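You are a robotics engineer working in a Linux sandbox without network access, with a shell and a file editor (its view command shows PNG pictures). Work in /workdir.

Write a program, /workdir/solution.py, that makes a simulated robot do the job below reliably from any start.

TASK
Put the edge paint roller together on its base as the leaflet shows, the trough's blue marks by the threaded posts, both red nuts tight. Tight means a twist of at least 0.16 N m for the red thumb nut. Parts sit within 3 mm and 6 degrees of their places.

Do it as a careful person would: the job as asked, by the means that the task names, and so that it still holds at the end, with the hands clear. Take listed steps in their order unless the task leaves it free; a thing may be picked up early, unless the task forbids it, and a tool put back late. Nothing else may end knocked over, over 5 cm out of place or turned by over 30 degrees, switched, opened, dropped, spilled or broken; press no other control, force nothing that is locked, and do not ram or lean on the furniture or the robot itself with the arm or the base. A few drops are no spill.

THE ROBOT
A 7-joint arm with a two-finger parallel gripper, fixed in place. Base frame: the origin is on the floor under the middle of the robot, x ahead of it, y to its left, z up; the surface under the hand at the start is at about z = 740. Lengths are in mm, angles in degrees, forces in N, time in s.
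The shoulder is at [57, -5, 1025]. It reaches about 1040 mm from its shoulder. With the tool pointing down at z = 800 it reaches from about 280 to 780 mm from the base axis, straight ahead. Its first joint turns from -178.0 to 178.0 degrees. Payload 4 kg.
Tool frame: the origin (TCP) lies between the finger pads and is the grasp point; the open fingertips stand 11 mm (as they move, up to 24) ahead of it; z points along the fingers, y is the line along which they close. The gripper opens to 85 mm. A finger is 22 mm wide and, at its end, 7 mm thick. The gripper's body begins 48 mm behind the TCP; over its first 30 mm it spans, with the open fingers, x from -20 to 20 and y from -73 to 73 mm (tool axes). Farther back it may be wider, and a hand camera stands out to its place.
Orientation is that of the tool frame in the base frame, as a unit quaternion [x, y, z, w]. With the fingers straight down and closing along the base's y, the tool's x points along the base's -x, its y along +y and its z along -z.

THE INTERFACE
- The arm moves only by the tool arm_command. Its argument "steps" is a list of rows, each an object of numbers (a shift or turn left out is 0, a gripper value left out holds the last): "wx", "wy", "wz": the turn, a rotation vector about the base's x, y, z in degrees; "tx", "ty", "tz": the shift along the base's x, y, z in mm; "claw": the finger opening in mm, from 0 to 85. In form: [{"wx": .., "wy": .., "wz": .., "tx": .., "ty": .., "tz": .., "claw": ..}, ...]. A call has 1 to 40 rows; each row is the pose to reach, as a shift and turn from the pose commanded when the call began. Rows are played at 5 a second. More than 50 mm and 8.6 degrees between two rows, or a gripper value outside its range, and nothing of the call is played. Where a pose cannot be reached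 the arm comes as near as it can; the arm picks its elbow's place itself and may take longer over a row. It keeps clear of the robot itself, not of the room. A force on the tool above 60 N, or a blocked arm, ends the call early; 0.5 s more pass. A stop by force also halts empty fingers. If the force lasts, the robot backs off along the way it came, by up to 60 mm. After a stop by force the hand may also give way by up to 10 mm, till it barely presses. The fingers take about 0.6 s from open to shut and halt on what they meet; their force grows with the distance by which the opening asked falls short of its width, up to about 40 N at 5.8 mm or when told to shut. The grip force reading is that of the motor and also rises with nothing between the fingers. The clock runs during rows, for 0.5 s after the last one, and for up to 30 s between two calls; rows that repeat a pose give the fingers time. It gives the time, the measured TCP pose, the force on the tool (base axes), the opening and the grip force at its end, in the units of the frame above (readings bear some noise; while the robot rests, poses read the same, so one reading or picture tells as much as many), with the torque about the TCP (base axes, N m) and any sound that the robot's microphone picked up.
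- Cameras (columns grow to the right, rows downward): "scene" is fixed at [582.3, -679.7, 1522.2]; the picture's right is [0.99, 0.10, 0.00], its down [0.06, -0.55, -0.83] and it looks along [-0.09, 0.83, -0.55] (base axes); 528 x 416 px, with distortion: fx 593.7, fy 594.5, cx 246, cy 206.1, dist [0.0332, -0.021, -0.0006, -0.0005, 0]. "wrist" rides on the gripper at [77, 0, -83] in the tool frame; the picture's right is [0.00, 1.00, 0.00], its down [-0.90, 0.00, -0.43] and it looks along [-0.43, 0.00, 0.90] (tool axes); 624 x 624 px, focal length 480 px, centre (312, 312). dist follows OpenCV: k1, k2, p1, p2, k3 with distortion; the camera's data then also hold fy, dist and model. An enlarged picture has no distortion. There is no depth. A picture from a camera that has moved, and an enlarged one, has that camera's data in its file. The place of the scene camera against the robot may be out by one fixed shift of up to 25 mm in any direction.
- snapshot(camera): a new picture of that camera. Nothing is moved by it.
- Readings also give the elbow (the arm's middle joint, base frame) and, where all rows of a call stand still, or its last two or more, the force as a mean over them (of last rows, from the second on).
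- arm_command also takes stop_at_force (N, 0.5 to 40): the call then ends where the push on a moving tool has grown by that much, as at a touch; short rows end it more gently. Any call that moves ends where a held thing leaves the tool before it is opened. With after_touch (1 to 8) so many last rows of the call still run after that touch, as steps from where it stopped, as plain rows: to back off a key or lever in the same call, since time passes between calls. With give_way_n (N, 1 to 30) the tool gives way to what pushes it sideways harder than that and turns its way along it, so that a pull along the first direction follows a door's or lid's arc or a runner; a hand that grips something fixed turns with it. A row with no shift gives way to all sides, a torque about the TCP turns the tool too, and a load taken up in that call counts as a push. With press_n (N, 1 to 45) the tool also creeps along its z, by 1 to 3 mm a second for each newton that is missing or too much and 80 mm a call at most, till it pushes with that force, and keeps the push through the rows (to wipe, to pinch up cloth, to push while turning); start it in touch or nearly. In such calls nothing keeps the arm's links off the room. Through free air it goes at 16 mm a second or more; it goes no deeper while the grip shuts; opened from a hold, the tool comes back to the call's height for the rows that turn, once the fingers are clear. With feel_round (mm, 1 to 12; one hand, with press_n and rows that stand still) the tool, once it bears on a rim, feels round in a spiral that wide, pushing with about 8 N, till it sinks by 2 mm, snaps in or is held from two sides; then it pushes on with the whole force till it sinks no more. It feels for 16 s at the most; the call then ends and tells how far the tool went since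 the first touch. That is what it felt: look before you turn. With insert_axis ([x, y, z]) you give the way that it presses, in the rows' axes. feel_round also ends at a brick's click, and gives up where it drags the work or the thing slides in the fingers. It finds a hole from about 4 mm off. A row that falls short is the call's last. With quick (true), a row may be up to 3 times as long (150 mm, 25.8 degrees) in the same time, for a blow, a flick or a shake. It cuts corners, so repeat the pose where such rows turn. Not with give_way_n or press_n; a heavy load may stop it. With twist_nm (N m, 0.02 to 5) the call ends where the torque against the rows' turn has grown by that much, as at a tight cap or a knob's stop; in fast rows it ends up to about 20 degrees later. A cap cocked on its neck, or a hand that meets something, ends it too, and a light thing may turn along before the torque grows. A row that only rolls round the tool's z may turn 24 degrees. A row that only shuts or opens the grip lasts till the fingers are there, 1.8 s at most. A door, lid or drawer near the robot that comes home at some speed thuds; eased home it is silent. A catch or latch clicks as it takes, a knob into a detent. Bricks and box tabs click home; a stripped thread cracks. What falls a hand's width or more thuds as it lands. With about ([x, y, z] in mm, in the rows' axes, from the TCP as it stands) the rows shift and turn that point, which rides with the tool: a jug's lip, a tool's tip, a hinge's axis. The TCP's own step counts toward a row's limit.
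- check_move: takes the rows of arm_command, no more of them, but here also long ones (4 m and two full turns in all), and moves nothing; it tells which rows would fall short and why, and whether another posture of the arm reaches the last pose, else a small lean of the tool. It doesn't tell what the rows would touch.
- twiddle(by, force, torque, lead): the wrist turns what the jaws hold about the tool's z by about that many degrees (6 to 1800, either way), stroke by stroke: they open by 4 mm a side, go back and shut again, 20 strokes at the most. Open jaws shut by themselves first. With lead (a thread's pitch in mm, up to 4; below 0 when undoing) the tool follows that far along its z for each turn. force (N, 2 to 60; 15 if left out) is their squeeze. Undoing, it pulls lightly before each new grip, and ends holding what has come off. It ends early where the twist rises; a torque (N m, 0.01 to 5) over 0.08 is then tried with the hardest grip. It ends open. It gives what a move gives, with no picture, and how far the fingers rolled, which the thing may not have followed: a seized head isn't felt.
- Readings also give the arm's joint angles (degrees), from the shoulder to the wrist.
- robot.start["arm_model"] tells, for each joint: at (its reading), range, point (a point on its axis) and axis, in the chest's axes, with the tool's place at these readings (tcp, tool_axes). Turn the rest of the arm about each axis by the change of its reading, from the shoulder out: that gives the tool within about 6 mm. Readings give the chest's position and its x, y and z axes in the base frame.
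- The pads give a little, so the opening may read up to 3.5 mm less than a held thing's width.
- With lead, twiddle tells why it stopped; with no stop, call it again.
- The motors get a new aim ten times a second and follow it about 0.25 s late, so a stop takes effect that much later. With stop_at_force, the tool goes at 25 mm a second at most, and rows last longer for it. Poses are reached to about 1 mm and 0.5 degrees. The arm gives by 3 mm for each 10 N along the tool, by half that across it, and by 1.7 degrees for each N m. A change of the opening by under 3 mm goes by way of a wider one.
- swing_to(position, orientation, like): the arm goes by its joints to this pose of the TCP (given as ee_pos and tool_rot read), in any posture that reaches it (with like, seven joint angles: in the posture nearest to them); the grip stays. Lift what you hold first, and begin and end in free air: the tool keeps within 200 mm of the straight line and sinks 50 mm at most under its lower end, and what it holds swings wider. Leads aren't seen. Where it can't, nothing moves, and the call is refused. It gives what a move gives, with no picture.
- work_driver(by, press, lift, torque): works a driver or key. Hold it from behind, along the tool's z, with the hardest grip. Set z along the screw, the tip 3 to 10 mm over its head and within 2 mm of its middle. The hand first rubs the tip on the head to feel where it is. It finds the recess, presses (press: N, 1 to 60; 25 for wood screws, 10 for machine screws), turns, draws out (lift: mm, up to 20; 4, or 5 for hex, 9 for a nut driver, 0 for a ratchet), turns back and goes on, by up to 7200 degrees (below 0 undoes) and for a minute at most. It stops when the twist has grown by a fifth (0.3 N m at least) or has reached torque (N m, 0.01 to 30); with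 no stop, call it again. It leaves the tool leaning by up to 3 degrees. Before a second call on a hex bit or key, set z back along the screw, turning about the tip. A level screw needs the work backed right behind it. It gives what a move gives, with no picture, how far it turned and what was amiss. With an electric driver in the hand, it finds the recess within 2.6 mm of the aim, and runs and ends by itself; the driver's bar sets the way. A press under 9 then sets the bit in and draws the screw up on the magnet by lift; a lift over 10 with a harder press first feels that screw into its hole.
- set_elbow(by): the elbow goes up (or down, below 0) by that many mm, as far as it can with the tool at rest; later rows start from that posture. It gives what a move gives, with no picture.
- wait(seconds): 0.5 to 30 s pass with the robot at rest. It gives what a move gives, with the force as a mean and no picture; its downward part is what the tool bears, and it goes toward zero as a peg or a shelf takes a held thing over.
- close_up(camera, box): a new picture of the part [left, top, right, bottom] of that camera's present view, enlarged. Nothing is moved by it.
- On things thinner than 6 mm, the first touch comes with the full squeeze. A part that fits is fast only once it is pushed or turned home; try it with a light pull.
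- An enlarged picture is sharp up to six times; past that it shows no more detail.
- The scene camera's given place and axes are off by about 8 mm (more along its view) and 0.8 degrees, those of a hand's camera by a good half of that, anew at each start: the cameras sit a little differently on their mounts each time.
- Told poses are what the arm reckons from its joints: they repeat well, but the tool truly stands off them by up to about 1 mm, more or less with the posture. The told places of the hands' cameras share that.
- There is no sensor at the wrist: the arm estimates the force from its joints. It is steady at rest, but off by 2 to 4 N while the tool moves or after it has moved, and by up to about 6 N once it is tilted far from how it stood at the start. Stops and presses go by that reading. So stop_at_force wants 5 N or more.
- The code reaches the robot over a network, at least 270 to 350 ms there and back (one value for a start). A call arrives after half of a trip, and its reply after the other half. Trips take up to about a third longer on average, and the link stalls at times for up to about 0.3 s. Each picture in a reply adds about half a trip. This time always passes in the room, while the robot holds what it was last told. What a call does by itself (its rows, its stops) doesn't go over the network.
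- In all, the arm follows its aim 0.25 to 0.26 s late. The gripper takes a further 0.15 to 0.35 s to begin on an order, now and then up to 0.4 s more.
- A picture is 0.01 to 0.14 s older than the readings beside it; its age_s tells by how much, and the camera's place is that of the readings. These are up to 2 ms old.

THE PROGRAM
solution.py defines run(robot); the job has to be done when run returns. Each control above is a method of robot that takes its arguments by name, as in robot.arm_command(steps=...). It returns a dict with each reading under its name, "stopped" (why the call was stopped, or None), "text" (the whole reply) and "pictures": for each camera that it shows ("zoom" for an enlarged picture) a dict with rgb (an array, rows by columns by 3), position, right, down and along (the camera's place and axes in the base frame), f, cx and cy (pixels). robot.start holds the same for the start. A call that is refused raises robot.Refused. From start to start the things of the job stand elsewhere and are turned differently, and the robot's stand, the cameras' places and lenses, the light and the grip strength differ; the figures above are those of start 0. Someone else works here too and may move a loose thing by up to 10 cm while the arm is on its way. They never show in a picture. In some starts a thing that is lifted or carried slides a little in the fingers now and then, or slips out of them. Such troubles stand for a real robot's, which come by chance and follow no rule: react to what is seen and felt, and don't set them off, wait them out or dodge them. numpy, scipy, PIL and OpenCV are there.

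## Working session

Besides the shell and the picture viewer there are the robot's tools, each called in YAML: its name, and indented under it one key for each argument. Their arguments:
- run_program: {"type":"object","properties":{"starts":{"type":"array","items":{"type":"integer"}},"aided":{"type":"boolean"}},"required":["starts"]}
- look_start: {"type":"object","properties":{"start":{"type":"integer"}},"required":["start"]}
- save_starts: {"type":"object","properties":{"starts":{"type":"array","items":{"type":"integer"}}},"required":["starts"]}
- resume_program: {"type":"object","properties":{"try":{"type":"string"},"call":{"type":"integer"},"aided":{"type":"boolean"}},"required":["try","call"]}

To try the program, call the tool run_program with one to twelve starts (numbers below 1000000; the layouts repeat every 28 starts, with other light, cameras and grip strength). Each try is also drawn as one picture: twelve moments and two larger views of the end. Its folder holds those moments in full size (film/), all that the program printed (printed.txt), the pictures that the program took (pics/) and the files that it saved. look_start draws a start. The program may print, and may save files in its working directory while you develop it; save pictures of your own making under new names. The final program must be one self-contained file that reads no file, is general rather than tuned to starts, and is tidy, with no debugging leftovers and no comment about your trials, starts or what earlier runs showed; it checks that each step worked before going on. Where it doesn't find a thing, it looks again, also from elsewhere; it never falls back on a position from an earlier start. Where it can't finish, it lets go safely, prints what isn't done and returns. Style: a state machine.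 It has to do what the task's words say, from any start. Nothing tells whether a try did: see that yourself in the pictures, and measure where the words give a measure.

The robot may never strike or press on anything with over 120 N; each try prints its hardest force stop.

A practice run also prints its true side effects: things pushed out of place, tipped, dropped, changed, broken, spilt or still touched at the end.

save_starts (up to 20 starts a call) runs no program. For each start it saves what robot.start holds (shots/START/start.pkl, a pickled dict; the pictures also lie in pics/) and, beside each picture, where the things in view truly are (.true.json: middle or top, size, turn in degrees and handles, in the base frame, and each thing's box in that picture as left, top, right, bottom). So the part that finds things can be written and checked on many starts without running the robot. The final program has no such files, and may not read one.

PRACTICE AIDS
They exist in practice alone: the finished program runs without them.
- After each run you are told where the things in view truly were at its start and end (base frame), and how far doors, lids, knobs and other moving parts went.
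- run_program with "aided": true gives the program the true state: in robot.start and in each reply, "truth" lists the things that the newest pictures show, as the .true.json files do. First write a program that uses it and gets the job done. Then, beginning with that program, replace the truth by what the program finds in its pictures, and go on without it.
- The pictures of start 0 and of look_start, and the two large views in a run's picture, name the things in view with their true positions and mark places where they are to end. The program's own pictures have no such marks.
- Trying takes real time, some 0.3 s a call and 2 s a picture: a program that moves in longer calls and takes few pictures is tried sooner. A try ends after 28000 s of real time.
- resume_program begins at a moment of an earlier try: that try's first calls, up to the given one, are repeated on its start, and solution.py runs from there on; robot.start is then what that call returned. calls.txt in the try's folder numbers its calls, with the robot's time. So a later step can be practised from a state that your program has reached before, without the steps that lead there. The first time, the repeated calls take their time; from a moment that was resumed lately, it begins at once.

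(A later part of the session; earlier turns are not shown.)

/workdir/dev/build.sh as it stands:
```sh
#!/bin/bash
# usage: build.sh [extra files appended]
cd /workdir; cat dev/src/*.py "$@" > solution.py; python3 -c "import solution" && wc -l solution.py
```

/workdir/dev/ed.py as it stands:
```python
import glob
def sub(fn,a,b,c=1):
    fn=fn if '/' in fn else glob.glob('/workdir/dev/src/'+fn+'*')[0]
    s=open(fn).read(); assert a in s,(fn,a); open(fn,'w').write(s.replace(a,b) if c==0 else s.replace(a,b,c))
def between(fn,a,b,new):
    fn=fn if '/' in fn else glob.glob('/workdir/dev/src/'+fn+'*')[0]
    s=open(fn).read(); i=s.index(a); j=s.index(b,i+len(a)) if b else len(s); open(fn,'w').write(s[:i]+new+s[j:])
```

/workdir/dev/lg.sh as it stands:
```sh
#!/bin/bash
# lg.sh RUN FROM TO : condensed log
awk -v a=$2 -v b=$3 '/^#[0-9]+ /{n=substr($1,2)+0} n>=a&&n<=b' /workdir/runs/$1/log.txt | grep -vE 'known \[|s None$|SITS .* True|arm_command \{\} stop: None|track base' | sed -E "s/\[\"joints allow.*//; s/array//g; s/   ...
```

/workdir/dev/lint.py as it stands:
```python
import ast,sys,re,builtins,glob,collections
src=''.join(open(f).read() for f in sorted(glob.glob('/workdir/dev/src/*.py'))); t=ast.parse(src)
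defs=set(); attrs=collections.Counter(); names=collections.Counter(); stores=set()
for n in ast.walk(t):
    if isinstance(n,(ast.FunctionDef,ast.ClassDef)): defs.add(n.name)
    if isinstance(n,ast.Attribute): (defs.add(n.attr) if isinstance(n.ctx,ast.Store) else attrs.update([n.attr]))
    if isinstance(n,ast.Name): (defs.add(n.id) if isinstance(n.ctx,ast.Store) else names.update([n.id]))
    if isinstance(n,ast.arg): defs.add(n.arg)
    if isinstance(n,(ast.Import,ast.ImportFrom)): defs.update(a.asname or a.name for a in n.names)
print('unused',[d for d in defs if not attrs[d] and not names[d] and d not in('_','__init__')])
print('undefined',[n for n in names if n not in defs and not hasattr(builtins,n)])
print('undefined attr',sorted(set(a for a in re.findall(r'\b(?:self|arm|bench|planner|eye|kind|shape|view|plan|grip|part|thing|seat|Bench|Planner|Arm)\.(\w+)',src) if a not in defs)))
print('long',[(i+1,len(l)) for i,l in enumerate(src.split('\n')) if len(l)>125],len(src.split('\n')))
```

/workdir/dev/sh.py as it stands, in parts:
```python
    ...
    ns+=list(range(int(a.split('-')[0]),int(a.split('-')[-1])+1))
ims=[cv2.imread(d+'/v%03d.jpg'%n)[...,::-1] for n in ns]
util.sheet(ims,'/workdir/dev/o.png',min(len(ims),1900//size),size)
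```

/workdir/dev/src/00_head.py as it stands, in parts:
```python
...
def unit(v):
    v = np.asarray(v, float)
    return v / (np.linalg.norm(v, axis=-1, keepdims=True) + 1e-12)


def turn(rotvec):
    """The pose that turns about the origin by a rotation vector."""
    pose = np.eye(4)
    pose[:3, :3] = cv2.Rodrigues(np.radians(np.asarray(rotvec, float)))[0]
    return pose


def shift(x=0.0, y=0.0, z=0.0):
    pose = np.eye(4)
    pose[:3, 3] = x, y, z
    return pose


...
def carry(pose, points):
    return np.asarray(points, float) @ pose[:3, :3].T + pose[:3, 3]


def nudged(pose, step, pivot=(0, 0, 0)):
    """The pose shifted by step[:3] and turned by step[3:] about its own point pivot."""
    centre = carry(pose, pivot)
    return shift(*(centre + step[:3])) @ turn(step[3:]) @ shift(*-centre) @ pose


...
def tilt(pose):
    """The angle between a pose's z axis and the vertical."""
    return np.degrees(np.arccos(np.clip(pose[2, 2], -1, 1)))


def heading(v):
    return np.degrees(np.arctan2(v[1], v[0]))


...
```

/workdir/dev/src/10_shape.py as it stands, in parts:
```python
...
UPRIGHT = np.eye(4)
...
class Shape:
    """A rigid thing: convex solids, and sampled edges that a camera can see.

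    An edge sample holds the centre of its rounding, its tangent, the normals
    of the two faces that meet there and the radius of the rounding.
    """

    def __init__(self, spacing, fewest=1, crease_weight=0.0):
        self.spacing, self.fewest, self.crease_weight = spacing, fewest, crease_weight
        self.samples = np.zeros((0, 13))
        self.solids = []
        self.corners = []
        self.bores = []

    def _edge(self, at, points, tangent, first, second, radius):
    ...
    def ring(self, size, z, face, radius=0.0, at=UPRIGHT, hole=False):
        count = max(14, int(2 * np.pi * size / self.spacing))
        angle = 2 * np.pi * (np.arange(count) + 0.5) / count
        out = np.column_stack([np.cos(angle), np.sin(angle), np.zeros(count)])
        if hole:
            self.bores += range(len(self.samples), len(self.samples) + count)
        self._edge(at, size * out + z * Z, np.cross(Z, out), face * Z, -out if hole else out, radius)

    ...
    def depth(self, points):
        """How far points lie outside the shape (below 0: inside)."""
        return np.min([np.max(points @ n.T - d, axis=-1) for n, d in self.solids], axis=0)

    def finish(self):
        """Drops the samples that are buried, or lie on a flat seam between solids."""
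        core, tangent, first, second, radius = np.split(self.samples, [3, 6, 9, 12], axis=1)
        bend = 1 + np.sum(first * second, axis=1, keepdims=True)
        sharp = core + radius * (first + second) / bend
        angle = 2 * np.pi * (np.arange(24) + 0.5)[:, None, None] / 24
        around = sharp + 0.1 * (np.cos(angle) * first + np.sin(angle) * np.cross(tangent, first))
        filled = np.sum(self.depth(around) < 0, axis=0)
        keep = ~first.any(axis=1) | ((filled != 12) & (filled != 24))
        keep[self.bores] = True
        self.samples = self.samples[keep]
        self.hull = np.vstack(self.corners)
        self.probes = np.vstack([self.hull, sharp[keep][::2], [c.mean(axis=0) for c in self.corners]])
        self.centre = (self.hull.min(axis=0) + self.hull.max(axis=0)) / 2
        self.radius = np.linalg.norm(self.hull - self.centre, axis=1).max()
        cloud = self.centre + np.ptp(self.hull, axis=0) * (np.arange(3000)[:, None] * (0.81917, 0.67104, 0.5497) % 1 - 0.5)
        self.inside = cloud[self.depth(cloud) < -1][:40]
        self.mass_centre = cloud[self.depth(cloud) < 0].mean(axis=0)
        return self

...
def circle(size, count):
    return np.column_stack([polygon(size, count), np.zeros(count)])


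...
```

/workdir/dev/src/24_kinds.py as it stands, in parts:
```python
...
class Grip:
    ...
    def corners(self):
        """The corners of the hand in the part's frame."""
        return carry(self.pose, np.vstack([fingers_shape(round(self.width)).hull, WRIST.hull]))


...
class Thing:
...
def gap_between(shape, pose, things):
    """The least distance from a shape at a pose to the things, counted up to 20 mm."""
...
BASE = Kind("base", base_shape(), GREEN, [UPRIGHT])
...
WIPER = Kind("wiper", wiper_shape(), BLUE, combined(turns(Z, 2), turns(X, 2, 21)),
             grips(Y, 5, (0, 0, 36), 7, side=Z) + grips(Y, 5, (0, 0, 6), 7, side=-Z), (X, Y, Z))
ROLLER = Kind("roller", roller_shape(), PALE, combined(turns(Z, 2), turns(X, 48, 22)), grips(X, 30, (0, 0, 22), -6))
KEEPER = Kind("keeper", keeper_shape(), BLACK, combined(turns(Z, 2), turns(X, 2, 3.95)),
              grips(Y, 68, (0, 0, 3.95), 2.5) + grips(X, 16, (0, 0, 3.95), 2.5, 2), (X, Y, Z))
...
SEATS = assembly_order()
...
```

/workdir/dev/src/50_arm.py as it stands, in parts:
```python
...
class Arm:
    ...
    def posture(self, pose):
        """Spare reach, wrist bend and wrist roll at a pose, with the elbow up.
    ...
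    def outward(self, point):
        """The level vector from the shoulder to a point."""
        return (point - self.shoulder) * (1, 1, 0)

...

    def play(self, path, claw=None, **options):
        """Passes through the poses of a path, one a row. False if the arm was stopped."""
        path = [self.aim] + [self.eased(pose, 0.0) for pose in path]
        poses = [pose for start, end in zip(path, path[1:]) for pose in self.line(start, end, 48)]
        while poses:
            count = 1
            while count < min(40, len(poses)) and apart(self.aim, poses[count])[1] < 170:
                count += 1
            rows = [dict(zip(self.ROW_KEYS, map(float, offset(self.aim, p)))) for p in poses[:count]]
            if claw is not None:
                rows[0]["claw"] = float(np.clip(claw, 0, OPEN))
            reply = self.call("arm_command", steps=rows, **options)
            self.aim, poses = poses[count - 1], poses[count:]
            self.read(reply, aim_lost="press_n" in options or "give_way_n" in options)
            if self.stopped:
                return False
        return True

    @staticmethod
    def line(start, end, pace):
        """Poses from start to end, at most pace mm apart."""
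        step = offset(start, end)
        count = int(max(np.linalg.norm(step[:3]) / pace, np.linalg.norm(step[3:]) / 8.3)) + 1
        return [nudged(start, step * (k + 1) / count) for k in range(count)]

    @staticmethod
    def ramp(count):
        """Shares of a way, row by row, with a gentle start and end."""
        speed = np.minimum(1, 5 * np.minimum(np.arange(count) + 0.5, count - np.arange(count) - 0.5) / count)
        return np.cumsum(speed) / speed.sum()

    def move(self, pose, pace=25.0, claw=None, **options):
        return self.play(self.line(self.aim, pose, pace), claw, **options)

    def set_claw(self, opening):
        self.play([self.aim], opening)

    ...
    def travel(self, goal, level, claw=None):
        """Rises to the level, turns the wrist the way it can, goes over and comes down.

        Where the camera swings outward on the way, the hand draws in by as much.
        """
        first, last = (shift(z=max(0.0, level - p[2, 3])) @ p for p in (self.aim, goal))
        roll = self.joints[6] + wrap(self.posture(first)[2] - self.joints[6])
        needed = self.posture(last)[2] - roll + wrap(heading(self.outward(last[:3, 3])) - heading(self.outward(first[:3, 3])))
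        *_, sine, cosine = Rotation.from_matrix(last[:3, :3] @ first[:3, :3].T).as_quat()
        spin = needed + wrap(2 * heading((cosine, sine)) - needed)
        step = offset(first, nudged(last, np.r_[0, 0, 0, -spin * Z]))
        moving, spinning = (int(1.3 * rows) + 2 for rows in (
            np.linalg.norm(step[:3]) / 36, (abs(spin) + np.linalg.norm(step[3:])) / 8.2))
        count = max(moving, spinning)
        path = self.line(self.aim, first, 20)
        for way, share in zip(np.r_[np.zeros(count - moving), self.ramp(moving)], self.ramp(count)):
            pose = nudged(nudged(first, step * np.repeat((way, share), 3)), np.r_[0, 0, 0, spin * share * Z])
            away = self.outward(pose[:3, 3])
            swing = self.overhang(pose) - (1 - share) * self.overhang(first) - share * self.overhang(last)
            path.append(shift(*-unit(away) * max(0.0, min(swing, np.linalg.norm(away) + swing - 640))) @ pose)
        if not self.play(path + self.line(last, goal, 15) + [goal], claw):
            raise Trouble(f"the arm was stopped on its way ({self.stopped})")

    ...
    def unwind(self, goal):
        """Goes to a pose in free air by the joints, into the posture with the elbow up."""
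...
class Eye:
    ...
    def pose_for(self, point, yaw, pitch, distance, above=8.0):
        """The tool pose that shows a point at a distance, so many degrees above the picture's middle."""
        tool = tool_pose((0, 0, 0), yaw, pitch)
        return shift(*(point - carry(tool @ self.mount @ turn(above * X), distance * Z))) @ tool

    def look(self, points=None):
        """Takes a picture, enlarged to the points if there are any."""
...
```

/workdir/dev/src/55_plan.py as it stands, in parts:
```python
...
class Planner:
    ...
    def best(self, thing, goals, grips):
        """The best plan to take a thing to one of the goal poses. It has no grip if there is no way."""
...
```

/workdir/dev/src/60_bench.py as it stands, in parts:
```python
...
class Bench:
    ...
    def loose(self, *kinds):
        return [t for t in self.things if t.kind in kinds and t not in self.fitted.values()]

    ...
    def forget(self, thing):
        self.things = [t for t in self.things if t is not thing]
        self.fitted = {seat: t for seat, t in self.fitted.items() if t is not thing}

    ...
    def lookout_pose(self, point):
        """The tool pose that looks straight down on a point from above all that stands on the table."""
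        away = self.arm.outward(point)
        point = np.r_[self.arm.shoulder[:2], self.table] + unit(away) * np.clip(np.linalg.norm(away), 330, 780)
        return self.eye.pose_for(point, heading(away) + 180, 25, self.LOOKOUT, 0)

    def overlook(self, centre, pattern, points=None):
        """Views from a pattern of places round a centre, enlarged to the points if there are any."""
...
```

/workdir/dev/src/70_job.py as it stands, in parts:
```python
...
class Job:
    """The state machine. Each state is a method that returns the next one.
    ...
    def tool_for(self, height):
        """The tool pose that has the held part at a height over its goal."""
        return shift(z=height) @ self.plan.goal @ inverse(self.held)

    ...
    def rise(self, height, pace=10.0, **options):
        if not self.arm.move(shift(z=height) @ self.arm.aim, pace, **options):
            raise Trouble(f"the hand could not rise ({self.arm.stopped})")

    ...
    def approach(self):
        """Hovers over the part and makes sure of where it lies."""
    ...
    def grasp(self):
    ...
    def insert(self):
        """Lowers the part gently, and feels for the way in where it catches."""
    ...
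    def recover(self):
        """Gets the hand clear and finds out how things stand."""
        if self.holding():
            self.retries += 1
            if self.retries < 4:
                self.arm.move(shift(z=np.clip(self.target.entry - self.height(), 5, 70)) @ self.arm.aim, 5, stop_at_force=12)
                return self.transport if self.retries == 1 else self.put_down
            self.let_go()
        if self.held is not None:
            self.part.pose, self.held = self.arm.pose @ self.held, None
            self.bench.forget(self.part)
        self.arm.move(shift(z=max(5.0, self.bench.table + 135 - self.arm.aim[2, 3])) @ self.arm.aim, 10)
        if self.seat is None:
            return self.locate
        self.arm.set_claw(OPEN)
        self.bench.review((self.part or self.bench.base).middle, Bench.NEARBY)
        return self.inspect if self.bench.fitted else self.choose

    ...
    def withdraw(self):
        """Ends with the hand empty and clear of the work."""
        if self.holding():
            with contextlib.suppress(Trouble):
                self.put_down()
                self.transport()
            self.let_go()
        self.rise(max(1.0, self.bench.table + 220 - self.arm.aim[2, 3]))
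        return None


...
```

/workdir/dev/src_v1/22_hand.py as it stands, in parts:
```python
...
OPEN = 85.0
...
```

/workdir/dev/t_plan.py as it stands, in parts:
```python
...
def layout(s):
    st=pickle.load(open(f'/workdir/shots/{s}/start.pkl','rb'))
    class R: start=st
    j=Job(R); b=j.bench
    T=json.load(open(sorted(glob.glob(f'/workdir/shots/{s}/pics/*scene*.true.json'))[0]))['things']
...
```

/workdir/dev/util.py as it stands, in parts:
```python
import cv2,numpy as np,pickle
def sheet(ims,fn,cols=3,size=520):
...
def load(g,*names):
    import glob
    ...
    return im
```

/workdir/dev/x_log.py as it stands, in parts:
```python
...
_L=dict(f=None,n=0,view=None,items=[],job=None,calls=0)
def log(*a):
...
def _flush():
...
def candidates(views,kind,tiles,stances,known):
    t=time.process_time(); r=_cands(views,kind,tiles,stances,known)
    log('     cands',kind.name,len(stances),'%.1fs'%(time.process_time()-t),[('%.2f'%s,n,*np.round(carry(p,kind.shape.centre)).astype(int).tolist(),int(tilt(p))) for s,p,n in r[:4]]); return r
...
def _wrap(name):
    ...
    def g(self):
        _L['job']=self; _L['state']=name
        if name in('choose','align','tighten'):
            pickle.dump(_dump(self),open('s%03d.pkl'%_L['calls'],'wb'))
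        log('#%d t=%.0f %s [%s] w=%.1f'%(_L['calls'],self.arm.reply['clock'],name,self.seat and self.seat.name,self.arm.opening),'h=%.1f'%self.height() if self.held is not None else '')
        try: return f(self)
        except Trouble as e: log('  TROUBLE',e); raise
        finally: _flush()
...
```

```bash
cd /workdir; grep -n 'DROP ' runs/028_start13/log.txt; grep -E '^#' runs/028_start13/log.txt | sed -n 8,32p | cut -c1-40 | tr '\n' ';'; n=$(grep -n 'DROP ' runs/028_start13/log.txt | tail -1 | cut -d: -f1); sed -n "$n,+24p" runs/028_start13/log.txt | grep -v known | cut -c1-200
```

```text
36:  DROP trough 45 47 [550.74 359.46 789.28] base frame [ 0.03 -0.51 49.03]
60:  DROP cheek 43 55 [474.35 454.07 860.91] base frame [  5.89 121.12 120.92]
106:  DROP cheek 12 13 [573.82 398.36 857.57] base frame [ 42.42  12.62 117.93]
#83 t=290 choose [trough] w=84.8 ;#83 t=290 approach [left cheek] w=84.8 ;#85 t=327 grasp [left cheek] w=84.8 ;#87 t=334 transport [left cheek] w=68.0 ;#92 t=351 recover [left cheek] w=0.0 h=8;#108 t=388 inspect [left cheek] w=84.8 ;#112 t=426 choose [left cheek] w=84.8 ;#112 t=426 approach [left cheek] w=84.8 ;#114 t=435 grasp [left cheek] w=84.8 ;#116 t=441 transport [left cheek] w=68.0;#118 t=447 align [left cheek] w=68.0 h=8;#119 t=447 insert [left cheek] w=68.0 h=;#120 t=454 release [left cheek] w=68.0 h;#122 t=458 verify [left cheek] w=74.4 ;#123 t=458 choose [left cheek] w=74.4 ;#123 t=458 approach [right cheek] w=74.4;#125 t=463 grasp [right cheek] w=84.5 ;#127 t=469 transport [right cheek] w=68.;#131 t=478 recover [right cheek] w=0.0 h;#147 t=540 inspect [right cheek] w=85.1 ;#151 t=578 choose [right cheek] w=85.1 ;#151 t=578 search [right cheek] w=85.1 ;#283 t=1190 search [right cheek] w=85.1 ;#439 t=1960 search [right cheek] w=85.1 ;#587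 t=2691 withdraw [right cheek] w=85.;  DROP cheek 12 13 [573.82 398.36 857.57] base frame [ 42.42  12.62 117.93]
     #130 arm_command {} stop: None z 878.7 F [3.8, -0.8, -2.3] w 72.3 0.1 {}
     #131 arm_command {} stop: None z 878.6 F [4.0, -0.6, -2.3] w 0.0 32.9 {}
  TROUBLE the arm was stopped on its way (DROPPED)
#131 t=478 recover [right cheek] w=0.0 h=80.9
     #132 arm_command {} stop: None z 883.5 F [2.6, -0.8, -3.2] w 0.0 33.1 {}
     #133 arm_command {} stop: None z 883.6 F [1.9, -1.3, -2.8] w 85.1 0.1 {}
     review [573.82 398.46 857.47] 3 from v52
     cands cheek 1 5.1s [('0.38', 2, 708, 532, 763, 0), ('0.37', 3, 522, 399, 807, 0), ('0.34', 2, 784, 418, 763, 0), ('0.32', 3, 589, 438, 777, 0)]
     cands cheek 3 25.8s [('0.50', 3, 538, 374, 791, 89), ('0.50', 2, 708, 538, 774, 89), ('0.47', 3, 545, 378, 791, 89), ('0.45', 2, 780, 429, 774, 90)]
     cands cheek 4 11.4s [('0.32', 3, 539, 366, 791, 90), ('0.32', 3, 539, 373, 792, 89), ('0.32', 3, 517, 381, 818, 90), ('0.31', 3, 537, 375, 792, 89)]
     cands cheek 98 398.1s [('0.40', 3, 539, 372, 806, 99), ('0.33', 3, 538, 374, 787, 85), ('0.32', 2, 493, 375, 830, 154), ('0.31', 3, 571, 392, 817, 85)]
     MADE OUT v58 cheek [537.75 373.89 790.9 ] -> None
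       truth [([511.0, 342.0, 777.0], 0, -139.0), ([573.0, 397.0, 777.0], 0, 40.0)]
     cands cheek 98 565.8s [('0.49', 2, 565, 347, 809, 100)]
#147 t=540 inspect [right cheek] w=85.1 
     SITS trough True sup 0.74 [0.79 0.31]
     SITS left cheek True sup 0.85 [1.07 0.24]
#151 t=578 choose [right cheek] w=85.1 
#151 t=578 search [right cheek] w=85.1 
     review [559.79 388.13 779.01] 6 from v61
     cands cheek 1 17.5s [('0.51', 2, 803, 473, 763, 0), ('0.49', 2, 831, 437, 763, 0), ('0.49', 1, 848, 482, 763, 0), ('0.48', 3, 518, 397, 823, 0)]
     cands cheek 4 4.5s [('0.35', 3, 809, 417, 773, 90), ('0.34', 3, 801, 434, 762, 179), ('0.34', 3, 824, 440, 747, 89), ('0.32', 3, 813, 502, 747, 89)]
     cands cheek 98 123.0s [('0.62', 2, 856, 500, 788, 114), ('0.49', 3, 800, 418, 786, 97), ('0.49', 3, 813, 437, 793, 119), ('0.49', 3, 799, 456, 789, 124)]
```

```bash
cd /workdir; dev/lg.sh 028_start9 215 400 230 | grep -vE 'cands|truth' | grep -B6 -A3 -E 'TROUBLE' | head -80
```

```text
 v85 track cheek 0.85 [ 0.17 0.22 -0.53 0.01 -0.04 -0.02]
#236 t=864 grasp [left cheek] w=85.2 
 #237 arm_command {stop_at_force: 9} stop: None z 783.9 F [1.9, 0.1, 1.2] w 85.2 0.1 {}
#238 t=870 transport [left cheek] w=68.0 h=-13.3
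 #239 arm_command {stop_at_force: 12} stop: None z 804.5 F [1.1, -2.0, -1.0] w 68.0 42.8 {}
 #241 arm_command {} stop: row 15: the held thing left the to z 881.7 F [1.7, -0.7, -1.1] w 0.0 35.0 {heard: thud}
 TROUBLE the arm was stopped on its way (stopped in row 15: the held thing left the tool; the commanded pose is now the measured one)
#241 t=883 recover [left cheek] w=0.0 h=84.3
 OFF [-1.7 1.5 0.6 -0.03 0.16 0.09] q [ 25.6 38.7 -12.2 82.4 9. 59.9 -107.3] posture [ 179.19 59.32 -100.5 ] 
 review [505.95 284.32 860.51] 3 from v86
--
 v99 track cheek 0.91 [ 0.42 -0.47 0.11 0.02 0. 0.02]
#271 t=1028 grasp [left cheek] w=85.2 
 #272 arm_command {stop_at_force: 9} stop: None z 760.6 F [1.7, 0.4, -0.7] w 85.2 0.0 {}
#273 t=1034 transport [left cheek] w=68.0 h=0.7
 #274 arm_command {stop_at_force: 12} stop: None z 780.6 F [2.5, 0.8, 0.1] w 68.0 42.7 {}
 #275 arm_command {} stop: row 9: the held thing left the too z 863.0 F [2.5, -0.4, 0.5] w 0.0 34.3 {}
 TROUBLE the arm was stopped on its way (stopped in row 9: the held thing left the tool; the commanded pose is now the measured one)
#275 t=1039 recover [left cheek] w=0.0 h=102.6
 review [435.82 334.38 849.3 ] 3 from v100
 MADE OUT v106 cheek [463.85 350.5 746.58] -> (([464. , 350.54, 746.52]), ([ 1., 0., -0.]))
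--
#319 t=1238 lower [left cheek] w=46.0 h=12.8
 #320 arm_command {stop_at_force: 5} stop: None z 805.9 F [1.5, -0.1, -1.3] w 46.0 43.1 {}
#320 t=1241 release [left cheek] w=46.0 h=0.0
#322 t=1245 recover [left cheek] w=52.5 
 review [404.54 363.16 780.74] 3 from v119
 OFF [-20.18 14.65 -91.18 -1.82 0.32 -5.49] q [ 65.5 15.9 28.7 112.9 174.1 -29.7 176.5] posture [265.73 44.13 0.81] [out of reach, approached as far as the arm can: row 6 (row 6: joint 5, 7 at its end (1 is at the shoulder); short
 TROUBLE the arm was stopped on its way (the pose was not reached)
#326 t=1258 recover [left cheek] w=85.2 
 review [404.54 363.16 780.74] 3 from v119
 MADE OUT v125 cheek [420.57 356.09 762.51] -> (([420.63, 356.04, 762.98]), ([-0., -0., 1.]))
--
 MADE OUT v133 cheek [513.29 272.06 818.09] -> None
#360 t=1370 inspect [left cheek] w=85.2 
#364 t=1408 choose [left cheek] w=85.2 
 plan cheek [420.63 356.04 762.98] 2 288 [-0. -0. 1.] 0.1s cost 3.7 w 68/84 lean 0 -> 0
#364 t=1408 approach [left cheek] w=85.2 
 OFF [ 55.76 -68.06 215.53 -18.09 -7.57 103.12] q [ 76. 75.2 134.5 84.4 103.5 -117.3 -175.4] posture [ 214.99 49.05 -163.75] [out of reach, approached as far as the arm can: row 13 (row 13: joint 6, 7 at its end (1 is at the shoul
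 TROUBLE the arm was stopped on its way (the pose was not reached)
#365 t=1412 recover [left cheek] w=85.2 
 review [420.63 356.04 762.98] 3 from v136
 MADE OUT v142 cheek [512.21 221.96 791.5 ] -> None
#381 t=1453 inspect [left cheek] w=85.2 
#385 t=1491 choose [left cheek] w=85.2 
 plan cheek [420.57 356.14 762.85] 2 288 [-0. -0. 1.] 0.1s cost 7.7 w 68/84 lean 0 -> 0
#385 t=1491 approach [left cheek] w=85.2 
 OFF [ 56.03 -68.33 215.26 -18.17 -7.52 103.66] q [ 76. 75.2 134.5 84.5 103.5 -117.4 -175.3] posture [ 215.19 48.98 -164.15] [out of reach, approached as far as the arm can: row 13 (row 13: joint 6, 7 at its end (1 is at the shoul
 TROUBLE the arm was stopped on its way (the pose was not reached)
#386 t=1495 withdraw [left cheek] w=85.2 
```

```bash
cd /workdir/dev; python3 - <<'E'
from ed import *
# bores as real holes
sub('10',"        self.bores = []\n","        self.bores = set()\n")
sub('10',"            self.bores += range(len(self.samples), len(self.samples) + count)\n","            self.bores.add((*at[:2, 3], size))\n")
sub('10',"""        return np.min([np.max(points @ n.T - d, axis=-1) for n, d in self.solids], axis=0)
""","""        depth = np.min([np.max(points @ n.T - d, axis=-1) for n, d in self.solids], axis=0)
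        for x, y, size in self.bores:
            depth = np.maximum(depth, size - np.hypot(points[..., 0] - x, points[..., 1] - y))
        return depth
""")
sub('10',"        keep[self.bores] = True\n","")
sub('10',"""        self.probes = np.vstack([self.hull, sharp[keep][::2], [c.mean(axis=0) for c in self.corners]])
""","""        middles = np.array([corners.mean(axis=0) for corners in self.corners])
        self.probes = np.vstack([self.hull, sharp[keep][::2], middles[self.depth(middles) < 0]])
""")
sub('10','convex solids, and sampled','convex solids, upright bores, and sampled')
# travel
sub('50',"""        first, last = (shift(z=max(0.0, level - p[2, 3])) @ p for p in (self.aim, goal))
""","""        over_start, over_goal = (shift(z=max(0.0, level - p[2, 3])) @ p for p in (self.aim, goal))
        first, last = self.straightened(over_start), self.straightened(over_goal)
""")
sub('50',"        path = self.line(self.aim, first, 20)\n","        path = self.line(self.aim, over_start, 20) + [first]\n")
sub('50',"path + self.line(last, goal, 15) + [goal]","path + [over_goal] + self.line(over_goal, goal, 15) + [goal]")
sub('50',"    def play(self, path",'''    @staticmethod
    def straightened(pose):
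        """The pose with the fingers nearer to straight down, if they lean far."""
        lean = 180 - tilt(pose)
        return nudged(pose, np.r_[0, 0, 0, (lean - 15) * (lean > 27) * unit(np.cross(Z, pose[:3, 2]))])

    def contorted(self):
        """Whether the wrist has flipped or the elbow is far from up."""
        return self.joints[5] < 8 or max(abs(self.joints[[2, 4]])) > 110

    def play(self, path''')
sub('60','''        """The tool pose that looks straight down on a point from above all that stands on the table."""
        away = self.arm.outward(point)
        point = np.r_[self.arm.shoulder[:2], self.table] + unit(away) * np.clip(np.linalg.norm(away), 330, 780)
        return self.eye.pose_for(point, heading(away) + 180, 25, self.LOOKOUT, 0)
''','''        """The tool pose that looks down on a point from above all that stands on the table."""
        away = self.arm.outward(point)
        distance = np.clip(np.linalg.norm(away), 330, 780)
        point = np.r_[self.arm.shoulder[:2], self.table] + distance * unit(away)
        return self.eye.pose_for(point, heading(away) + 180, np.interp(distance, (330, 430), (17, 25)), self.LOOKOUT, 0)
''')
sub('70','''        """Gets the hand clear and finds out how things stand."""
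''','''        """Gets the hand clear and finds out how things stand."""
        if self.arm.contorted():
            self.rise_to(260)
            self.arm.unwind(self.bench.lookout_pose(self.arm.shoulder + 450 * unit(self.arm.outward(self.arm.pose[:3, 3]))))
''')
sub('70',"        self.arm.move(shift(z=max(5.0, self.bench.table + 135 - self.arm.aim[2, 3])) @ self.arm.aim, 10)\n","        self.rise_to(135)\n")
sub('70',"        self.rise(max(1.0, self.bench.table + 220 - self.arm.aim[2, 3]))\n","        self.rise_to(220)\n")
sub('70',"    @staticmethod\n    def hover",'''    def rise_to(self, height):
        """Rises to a height over the table, or as far as the arm can."""
        self.arm.move(shift(z=max(2.0, self.bench.table + height - self.arm.aim[2, 3])) @ self.arm.aim, 10)

    @staticmethod
    def hover''')
sub('/workdir/dev/x_log.py',"        _L['job']=self; _L['state']=name\n","        _L['job']=self; _L['state']=name\n        if time.process_time()>900: raise SystemExit('dev time cap')\n")
sub('/workdir/dev/x_log.py',"    t=time.process_time(); r=_cands","    if time.process_time()>900: raise SystemExit('dev time cap')\n    t=time.process_time(); r=_cands")
E
cat > x_heap.py <<'E'


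# dev: data collection - assembles N parts, then lets the others fall and records views
_H=dict(out=[])
_choose=Job.choose
def _choose2(self):
    b,a=self.bench,self.arm
    key=int(round(a.robot.start['truth'][0]['yaw']))
    N={-69:1,41:3,120:0,147:6}.get(key,5); rng=np.random.default_rng(abs(key))
    if len(b.fitted)<N: return _choose(self)
    for seat in SEATS[N:]:
        if N<=1 and seat.name in('right bearing','right keeper','right nut'): continue
        self.seat=self.target=seat
        plans=[(p,self.planner.best(p,[b.base.pose@seat.pose@s for s in p.kind.symmetries],p.kind.grips)) for p in b.loose(seat.kind)]
        self.part,self.plan=min(plans,key=lambda x:x[1].cost)
        try: self.approach(); self.grasp()
        except Trouble: self.rise_to(135); continue
        hang=a.pose[2,3]-carry(a.pose@self.held,seat.kind.shape.hull)[:,2].min(); level=b.table+98+max(hang,25)
        self.rise(20,5); goal=self.tool_for(0); goal[2,3]=level; here=a.aim[:3,3].copy(); here[2]=level
        way=here-goal[:3,3]
        onboard=seat.kind in(WIPER,KEEPER,ROLLER) and N<=1 and seat.kind is not ROLLER
        goal[:3,3]+=way*rng.uniform(.9,1) if onboard or (seat.kind is ROLLER and N==0) else unit(way)*rng.uniform(8,60)
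        goal[:3,:3]=(turn(rng.uniform(-25,25)*Z)@goal)[:3,:3] if abs(a.posture(goal)[2])<140 else goal[:3,:3]
        try: a.travel(goal,level)
        except Trouble: pass
        mid=carry(a.pose@self.held,seat.kind.shape.centre)
        a.set_claw(a.opening+4); self.held=None; self.rise_to(170); a.set_claw(OPEN); b.forget(self.part)
        n0=_L['n']; b.overlook(mid,b.NEARBY); self.eye.look(mid+circle(400,8))
        T=[t for t in _L['truth'] if t['name'].split()[-1]==seat.kind.name and 'cap' not in t['name']]
        T=[t for t in T if all(np.linalg.norm(np.array(t['centre'])-k.middle)>4 for k in b.things) and all(np.linalg.norm(np.array(t['centre'])-o['truth']['centre'])>3 for o in _H['out'])]
        if not T: print(seat.name,'not in view'); continue
        t=min(T,key=lambda t:np.linalg.norm(t['centre']-mid)); c=np.array(t['centre'])
        b.overlook(c,b.CLOSE,c+circle(seat.kind.shape.radius+40,8))
        _H['out'].append(dict(kind=seat.kind.name,n0=n0,mid=mid,truth=t)); pickle.dump(_H['out'],open('heap.pkl','wb'))
    _flush(); raise SystemExit
Job.choose=_choose2
E
python3 lint.py; python3 - <<'E'
import sys; sys.path.insert(0,'/workdir/dev')
from t_plan import *
j=layout(0)
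for r in (330,380,430,500): print(r,np.array(j.arm.posture(j.bench.lookout_pose(j.arm.shoulder+r*X))))
for s in SEATS: print(s.name,'%.1f'%gap_between(s.kind.shape,s.pose,[Thing(BASE,UPRIGHT)]+[Thing(o.kind,o.pose) for o in SEATS if o is not s]),len(s.kind.shape.samples),end='; ')
E
cd ..; dev/build.sh dev/x_log.py dev/x_heap.py
```

```text
unused []
undefined ['refusal', 'trouble']
undefined attr []
long [(1173, 126), (1343, 129), (1361, 127)] 2016
330 [332.42  53.89  -0.06]
380 [332.58  48.32  -0.06]
430 [334.2   42.2   -0.07]
500 [284.43  42.61  -0.05]
trough 0.0 620; left cheek 0.0 372; right cheek 0.0 372; left bearing 0.0 458; right bearing 0.0 458; wiper 0.5 144; roller 0.1 330; left keeper 0.1 240; right keeper 0.1 240; left nut -2.9 153; right nut -2.9 153; lid 0.0 395; 2173 solution.py
```

```bash
cd /workdir/dev; python3 - <<'E'
from ed import *
between('10',"        middles = np.array([corners","        self.centre =","""        probes = np.vstack([self.hull, sharp[keep][::2], [corners.mean(axis=0) for corners in self.corners]])
        self.probes = probes[self.depth(probes) < 0.9]
""")
E
python3 - <<'E'
import sys; sys.path.insert(0,'/workdir/dev')
from t_plan import *
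for s in SEATS: print(s.name,'%.1f'%gap_between(s.kind.shape,s.pose,[Thing(BASE,UPRIGHT)]+[Thing(o.kind,o.pose) for o in SEATS if o is not s]),end='; ')
print(BASE.shape.probes[:,2].max())
E
cd ..; dev/build.sh dev/x_log.py dev/x_heap.py
```

```text
trough 0.0; left cheek 0.0; right cheek 0.0; left bearing 0.0; right bearing 0.0; wiper 0.5; roller 0.1; left keeper 0.1; right keeper 0.1; left nut 0.1; right nut 0.1; lid 0.0; 79.5
2173 solution.py
```

```bash
cd /workdir; tail -3 solution.py; python3 -c "import solution" && echo ok; ls runs | tail -3
```

```text
        _H['out'].append(dict(kind=seat.kind.name,n0=n0,mid=mid,truth=t)); pickle.dump(_H['out'],open('heap.pkl','wb'))
    _flush(); raise SystemExit
Job.choose=_choose2
ok
027_start9
028_start13
028_start9
```

run_program:
  starts: [9,13,2,10]
  aided: true

```text
start 9: the program ran to its end; ended at 627 s after 240 calls; force stops 0; side effects: none; picture: runs/029_start9/film.png
truly, at the start (base frame, mm): roller base middle [530.0, 224.0, 780.0], turned -69.0 degrees; white paint trough middle [349.0, 159.0, 755.0], turned -150.0 degrees; roller cheek middle [463.0, 377.0, 763.0], turned 45.0 degrees; brass bearing middle [522.0, 412.0, 748.0], turned -96.0 degrees; black bearing keeper middle [601.0, 67.0, 758.0], turned -45.0 degrees; roller cheek middle [425.0, 358.0, 763.0], turned -121.0 degrees; brass bearing middle [458.0, 480.0, 748.0], turned -9.0 degrees; black bearing keeper middle [646.0, 21.0, 758.0], turned -45.0 degrees; grooved roller middle [741.0, 160.0, 768.0], turned -45.0 degrees; blue wiper middle [681.0, 100.0, 767.0], turned 45.0 degrees; trough lid middle [490.0, 67.0, 752.0], turned 117.0 degrees; red thumb nut middle [543.0, -34.0, 747.0], turned 15.0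 degrees; red thumb nut middle [616.0, -62.0, 747.0], turned -79.0 degrees; brass cap nut middle [177.0, 436.0, 760.0], turned -45.0 degrees; brass cap nut middle [216.0, 396.0, 760.0], turned -45.0 degrees; brass handle collar middle [214.0, 477.0, 753.0], turned -45.0 degrees
truly, at the end (base frame, mm): roller base middle [530.0, 225.0, 780.0], turned -69.0 degrees; white paint trough middle [531.0, 225.0, 769.0], turned -70.0 degrees; roller cheek middle [534.0, 211.0, 787.0], turned 110.0 degrees; brass bearing middle [526.0, 300.0, 762.0], turned -69.0 degrees; black bearing keeper middle [595.0, 86.0, 758.0], turned 121.0 degrees; roller cheek middle [413.0, 339.0, 747.0], turned -120.0 degrees; brass bearing middle [458.0, 480.0, 748.0], turned -9.0 degrees; black bearing keeper middle [646.0, 21.0, 758.0], turned -45.0 degrees; grooved roller middle [683.0, 342.0, 762.0], turned -47.0 degrees; blue wiper middle [650.0, 90.0, 757.0], turned 113.0 degrees; trough lid middle [515.0, 149.0, 766.0], turned 131.0 degrees; red thumb nut middle [463.0, -3.0, 747.0], turned 11.0 degrees; red thumb nut middle [616.0, -62.0, 747.0], turned -79.0 degrees; brass handle collar middle [257.0, 433.0, 753.0], turned -45.0 degrees; brass cap nut middle [216.0, 396.0, 760.0], turned -45.0 degrees; brass corner stud middle [290.0, 474.0, 753.0], turned -45.0 degrees

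start 13: the program ran to its end; ended at 900 s after 324 calls; force stops 0; side effects: none; picture: runs/029_start13/film.png
truly, at the start (base frame, mm): roller base middle [550.0, 359.0, 780.0], turned 41.0 degrees; white paint trough middle [315.0, 341.0, 755.0], turned 180.0 degrees; roller cheek middle [474.0, 454.0, 763.0], turned 159.0 degrees; brass bearing middle [434.0, 556.0, 748.0], turned -41.0 degrees; black bearing keeper middle [618.0, 198.0, 758.0], turned -35.0 degrees; roller cheek middle [586.0, 545.0, 763.0], turned 49.0 degrees; brass bearing middle [446.0, 246.0, 748.0], turned 128.0 degrees; black bearing keeper middle [671.0, 162.0, 758.0], turned -35.0 degrees; grooved roller middle [738.0, 316.0, 768.0], turned -35.0 degrees; blue wiper middle [690.0, 246.0, 767.0], turned 55.0 degrees; trough lid middle [377.0, 262.0, 752.0], turned -126.0 degrees; red thumb nut middle [590.0, 82.0, 747.0], turned 71.0 degrees; red thumb nut middle [598.0, -13.0, 747.0], turned -5.0 degrees; roller parts board middle [690.0, 246.0, 750.0], turned -35.0 degrees
truly, at the end (base frame, mm): roller base middle [550.0, 359.0, 780.0], turned 41.0 degrees; white paint trough middle [550.0, 358.0, 769.0], turned 41.0 degrees; roller cheek middle [511.0, 342.0, 777.0], turned -138.0 degrees; brass bearing middle [415.0, 450.0, 750.0], turned -139.0 degrees; black bearing keeper middle [611.0, 373.0, 788.0], turned 45.0 degrees; roller cheek middle [573.0, 397.0, 777.0], turned 42.0 degrees; brass bearing middle [523.0, 371.0, 770.0], turned -68.0 degrees; black bearing keeper middle [523.0, 285.0, 758.0], turned -41.0 degrees; grooved roller middle [567.0, 338.0, 796.0], turned 79.0 degrees; blue wiper middle [544.0, 366.0, 775.0], turned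 112.0 degrees; trough lid middle [444.0, 223.0, 752.0], turned 4.0 degrees; red thumb nut middle [511.0, 310.0, 761.0], turned 93.0 degrees; red thumb nut middle [543.0, 384.0, 784.0], turned 144.0 degrees; brass cap nut middle [252.0, 502.0, 760.0], turned -45.0 degrees; brass handle collar middle [293.0, 539.0, 753.0], turned -45.0 degrees; brass cap nut middle [212.0, 542.0, 760.0], turned -45.0 degrees

start 2: the program crashed; ended at 544 s after 216 calls; force stops 0; side effects: none; picture: runs/029_start2/film.png
truly, at the start (base frame, mm): roller base middle [508.0, 337.0, 780.0], turned 120.0 degrees; white paint trough middle [320.0, 269.0, 755.0], turned -110.0 degrees; roller cheek middle [415.0, 459.0, 763.0], turned 13.0 degrees; brass bearing middle [253.0, 408.0, 748.0], turned 4.0 degrees; black bearing keeper middle [531.0, 106.0, 758.0], turned -43.0 degrees; roller cheek middle [290.0, 445.0, 763.0], turned -131.0 degrees; brass bearing middle [456.0, 187.0, 748.0], turned -100.0 degrees; black bearing keeper middle [577.0, 62.0, 758.0], turned -43.0 degrees; grooved roller middle [667.0, 204.0, 768.0], turned -43.0 degrees; blue wiper middle [609.0, 143.0, 767.0], turned 47.0 degrees; trough lid middle [400.0, 206.0, 752.0], turned 40.0 degrees; red thumb nut middle [469.0, 45.0, 747.0], turned -80.0 degrees; red thumb nut middle [520.0, 10.0, 747.0], turned -12.0 degrees; roller parts board middle [609.0, 143.0, 750.0], turned -43.0 degrees
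truly, at the end (base frame, mm): roller base middle [508.0, 337.0, 780.0], turned 120.0 degrees; white paint trough middle [434.0, 315.0, 771.0], turned 88.0 degrees; roller cheek middle [421.0, 266.0, 747.0], turned 100.0 degrees; brass bearing middle [253.0, 408.0, 748.0], turned 4.0 degrees; black bearing keeper middle [530.0, 112.0, 758.0], turned -83.0 degrees; roller cheek middle [421.0, 411.0, 747.0], turned -59.0 degrees; brass bearing middle [500.0, 262.0, 762.0], turned -60.0 degrees; black bearing keeper middle [577.0, 62.0, 758.0], turned -43.0 degrees; grooved roller middle [667.0, 204.0, 768.0], turned -44.0 degrees; blue wiper middle [559.0, 166.0, 748.0], turned 54.0 degrees; trough lid middle [398.0, 197.0, 752.0], turned 39.0 degrees; red thumb nut middle [469.0, 45.0, 747.0], turned -80.0 degrees; red thumb nut middle [520.0, 10.0, 747.0], turned -12.0 degrees; roller parts board middle [609.0, 142.0, 750.0], turned -43.0 degrees; leaflet middle [689.0, 451.0, 873.0], turned -44.0 degrees
Traceback (most recent call last):
  File "solution.py", line 2129, in run
    pickle.dump(robot.start,open('start.pkl','wb')); _run(robot)
                                                     ~~~~^^^^^^^
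  File "solution.py", line 2015, in run
    Job(robot).run()
    ~~~~~~~~~~~~~~^^
  File "solution.py", line 1713, in run
    state = state()
  File "solution.py", line 2153, in _choose2
    try: self.approach(); self.grasp()
         ~~~~~~~~~~~~~^^
  File "solution.py", line 2104, in g
    try: return f(self)
                ~^^^^^^
  File "solution.py", line 1826, in approach
    tool = self.planner.taking_pose(part, self.plan.grip)
  File "solution.py", line 1306, in taking_pose
    tool = thing.pose @ grip.pose
                        ^^^^^^^^^
AttributeError: 'NoneType' object has no attribute 'pose'

start 10: the program ran to its end; ended at 646 s after 243 calls; force stops 0; side effects: none; picture: runs/029_start10/film.png
truly, at the start (base frame, mm): roller base middle [476.0, 345.0, 780.0], turned 147.0 degrees; white paint trough middle [358.0, 271.0, 755.0], turned -133.0 degrees; roller cheek middle [361.0, 457.0, 763.0], turned -8.0 degrees; brass bearing middle [618.0, 421.0, 748.0], turned -23.0 degrees; black bearing keeper middle [602.0, 176.0, 758.0], turned -42.0 degrees; roller cheek middle [304.0, 523.0, 763.0], turned -70.0 degrees; brass bearing middle [408.0, 608.0, 748.0], turned -123.0 degrees; black bearing keeper middle [649.0, 133.0, 758.0], turned -42.0 degrees; grooved roller middle [736.0, 276.0, 768.0], turned -42.0 degrees; blue wiper middle [679.0, 214.0, 767.0], turned 48.0 degrees; trough lid middle [474.0, 565.0, 752.0], turned 88.0 degrees; red thumb nut middle [434.0, 215.0, 747.0], turned 38.0 degrees; red thumb nut middle [553.0, 117.0, 747.0], turned 164.0 degrees; roller parts board middle [679.0, 214.0, 750.0], turned -42.0 degrees
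truly, at the end (base frame, mm): roller base middle [476.0, 345.0, 780.0], turned 147.0 degrees; white paint trough middle [476.0, 345.0, 769.0], turned 147.0 degrees; roller cheek middle [503.0, 312.0, 777.0], turned -33.0 degrees; brass bearing middle [502.0, 312.0, 792.0], turned -33.0 degrees; black bearing keeper middle [420.0, 237.0, 744.0], turned -129.0 degrees; roller cheek middle [432.0, 357.0, 777.0], turned 147.0 degrees; brass bearing middle [432.0, 357.0, 792.0], turned 147.0 degrees; black bearing keeper middle [469.0, 347.0, 762.0], turned -33.0 degrees; grooved roller middle [541.0, 240.0, 762.0], turned -18.0 degrees; blue wiper middle [455.0, 311.0, 779.0], turned -33.0 degrees; trough lid middle [539.0, 461.0, 752.0], turned 86.0 degrees; red thumb nut middle [403.0, 185.0, 747.0], turned -6.0 degrees; red thumb nut middle [499.0, 271.0, 761.0], turned 150.0 degrees; brass corner stud middle [321.0, 647.0, 753.0], turned -45.0 degrees; brass corner stud middle [290.0, 615.0, 753.0], turned -45.0 degrees; brass handle collar middle [257.0, 574.0, 753.0], turned -45.0 degrees
```

```bash
cd /workdir/dev
python3 - <<'E'
from data import *
ims=[]
for f in sorted(glob.glob('/workdir/runs/029*/heap.pkl')):
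    for h in pickle.load(open(f,'rb')):
        im=cv2.imread(os.path.dirname(f)+'/v%03d.jpg'%(h['n0']+5))[...,::-1].copy(); s=im.shape[0]; im=im[s//7:-s//7,s//7:-s//7].copy()
        cv2.putText(im,'%d %s %d'%(len(ims),h['kind'],h['truth']['tilt']),(5,45),0,1.6,(255,255,0),3); ims.append(im)
util.sheet(ims,'o.png',8,230); print(len(ims))
E
```

```text
28
```

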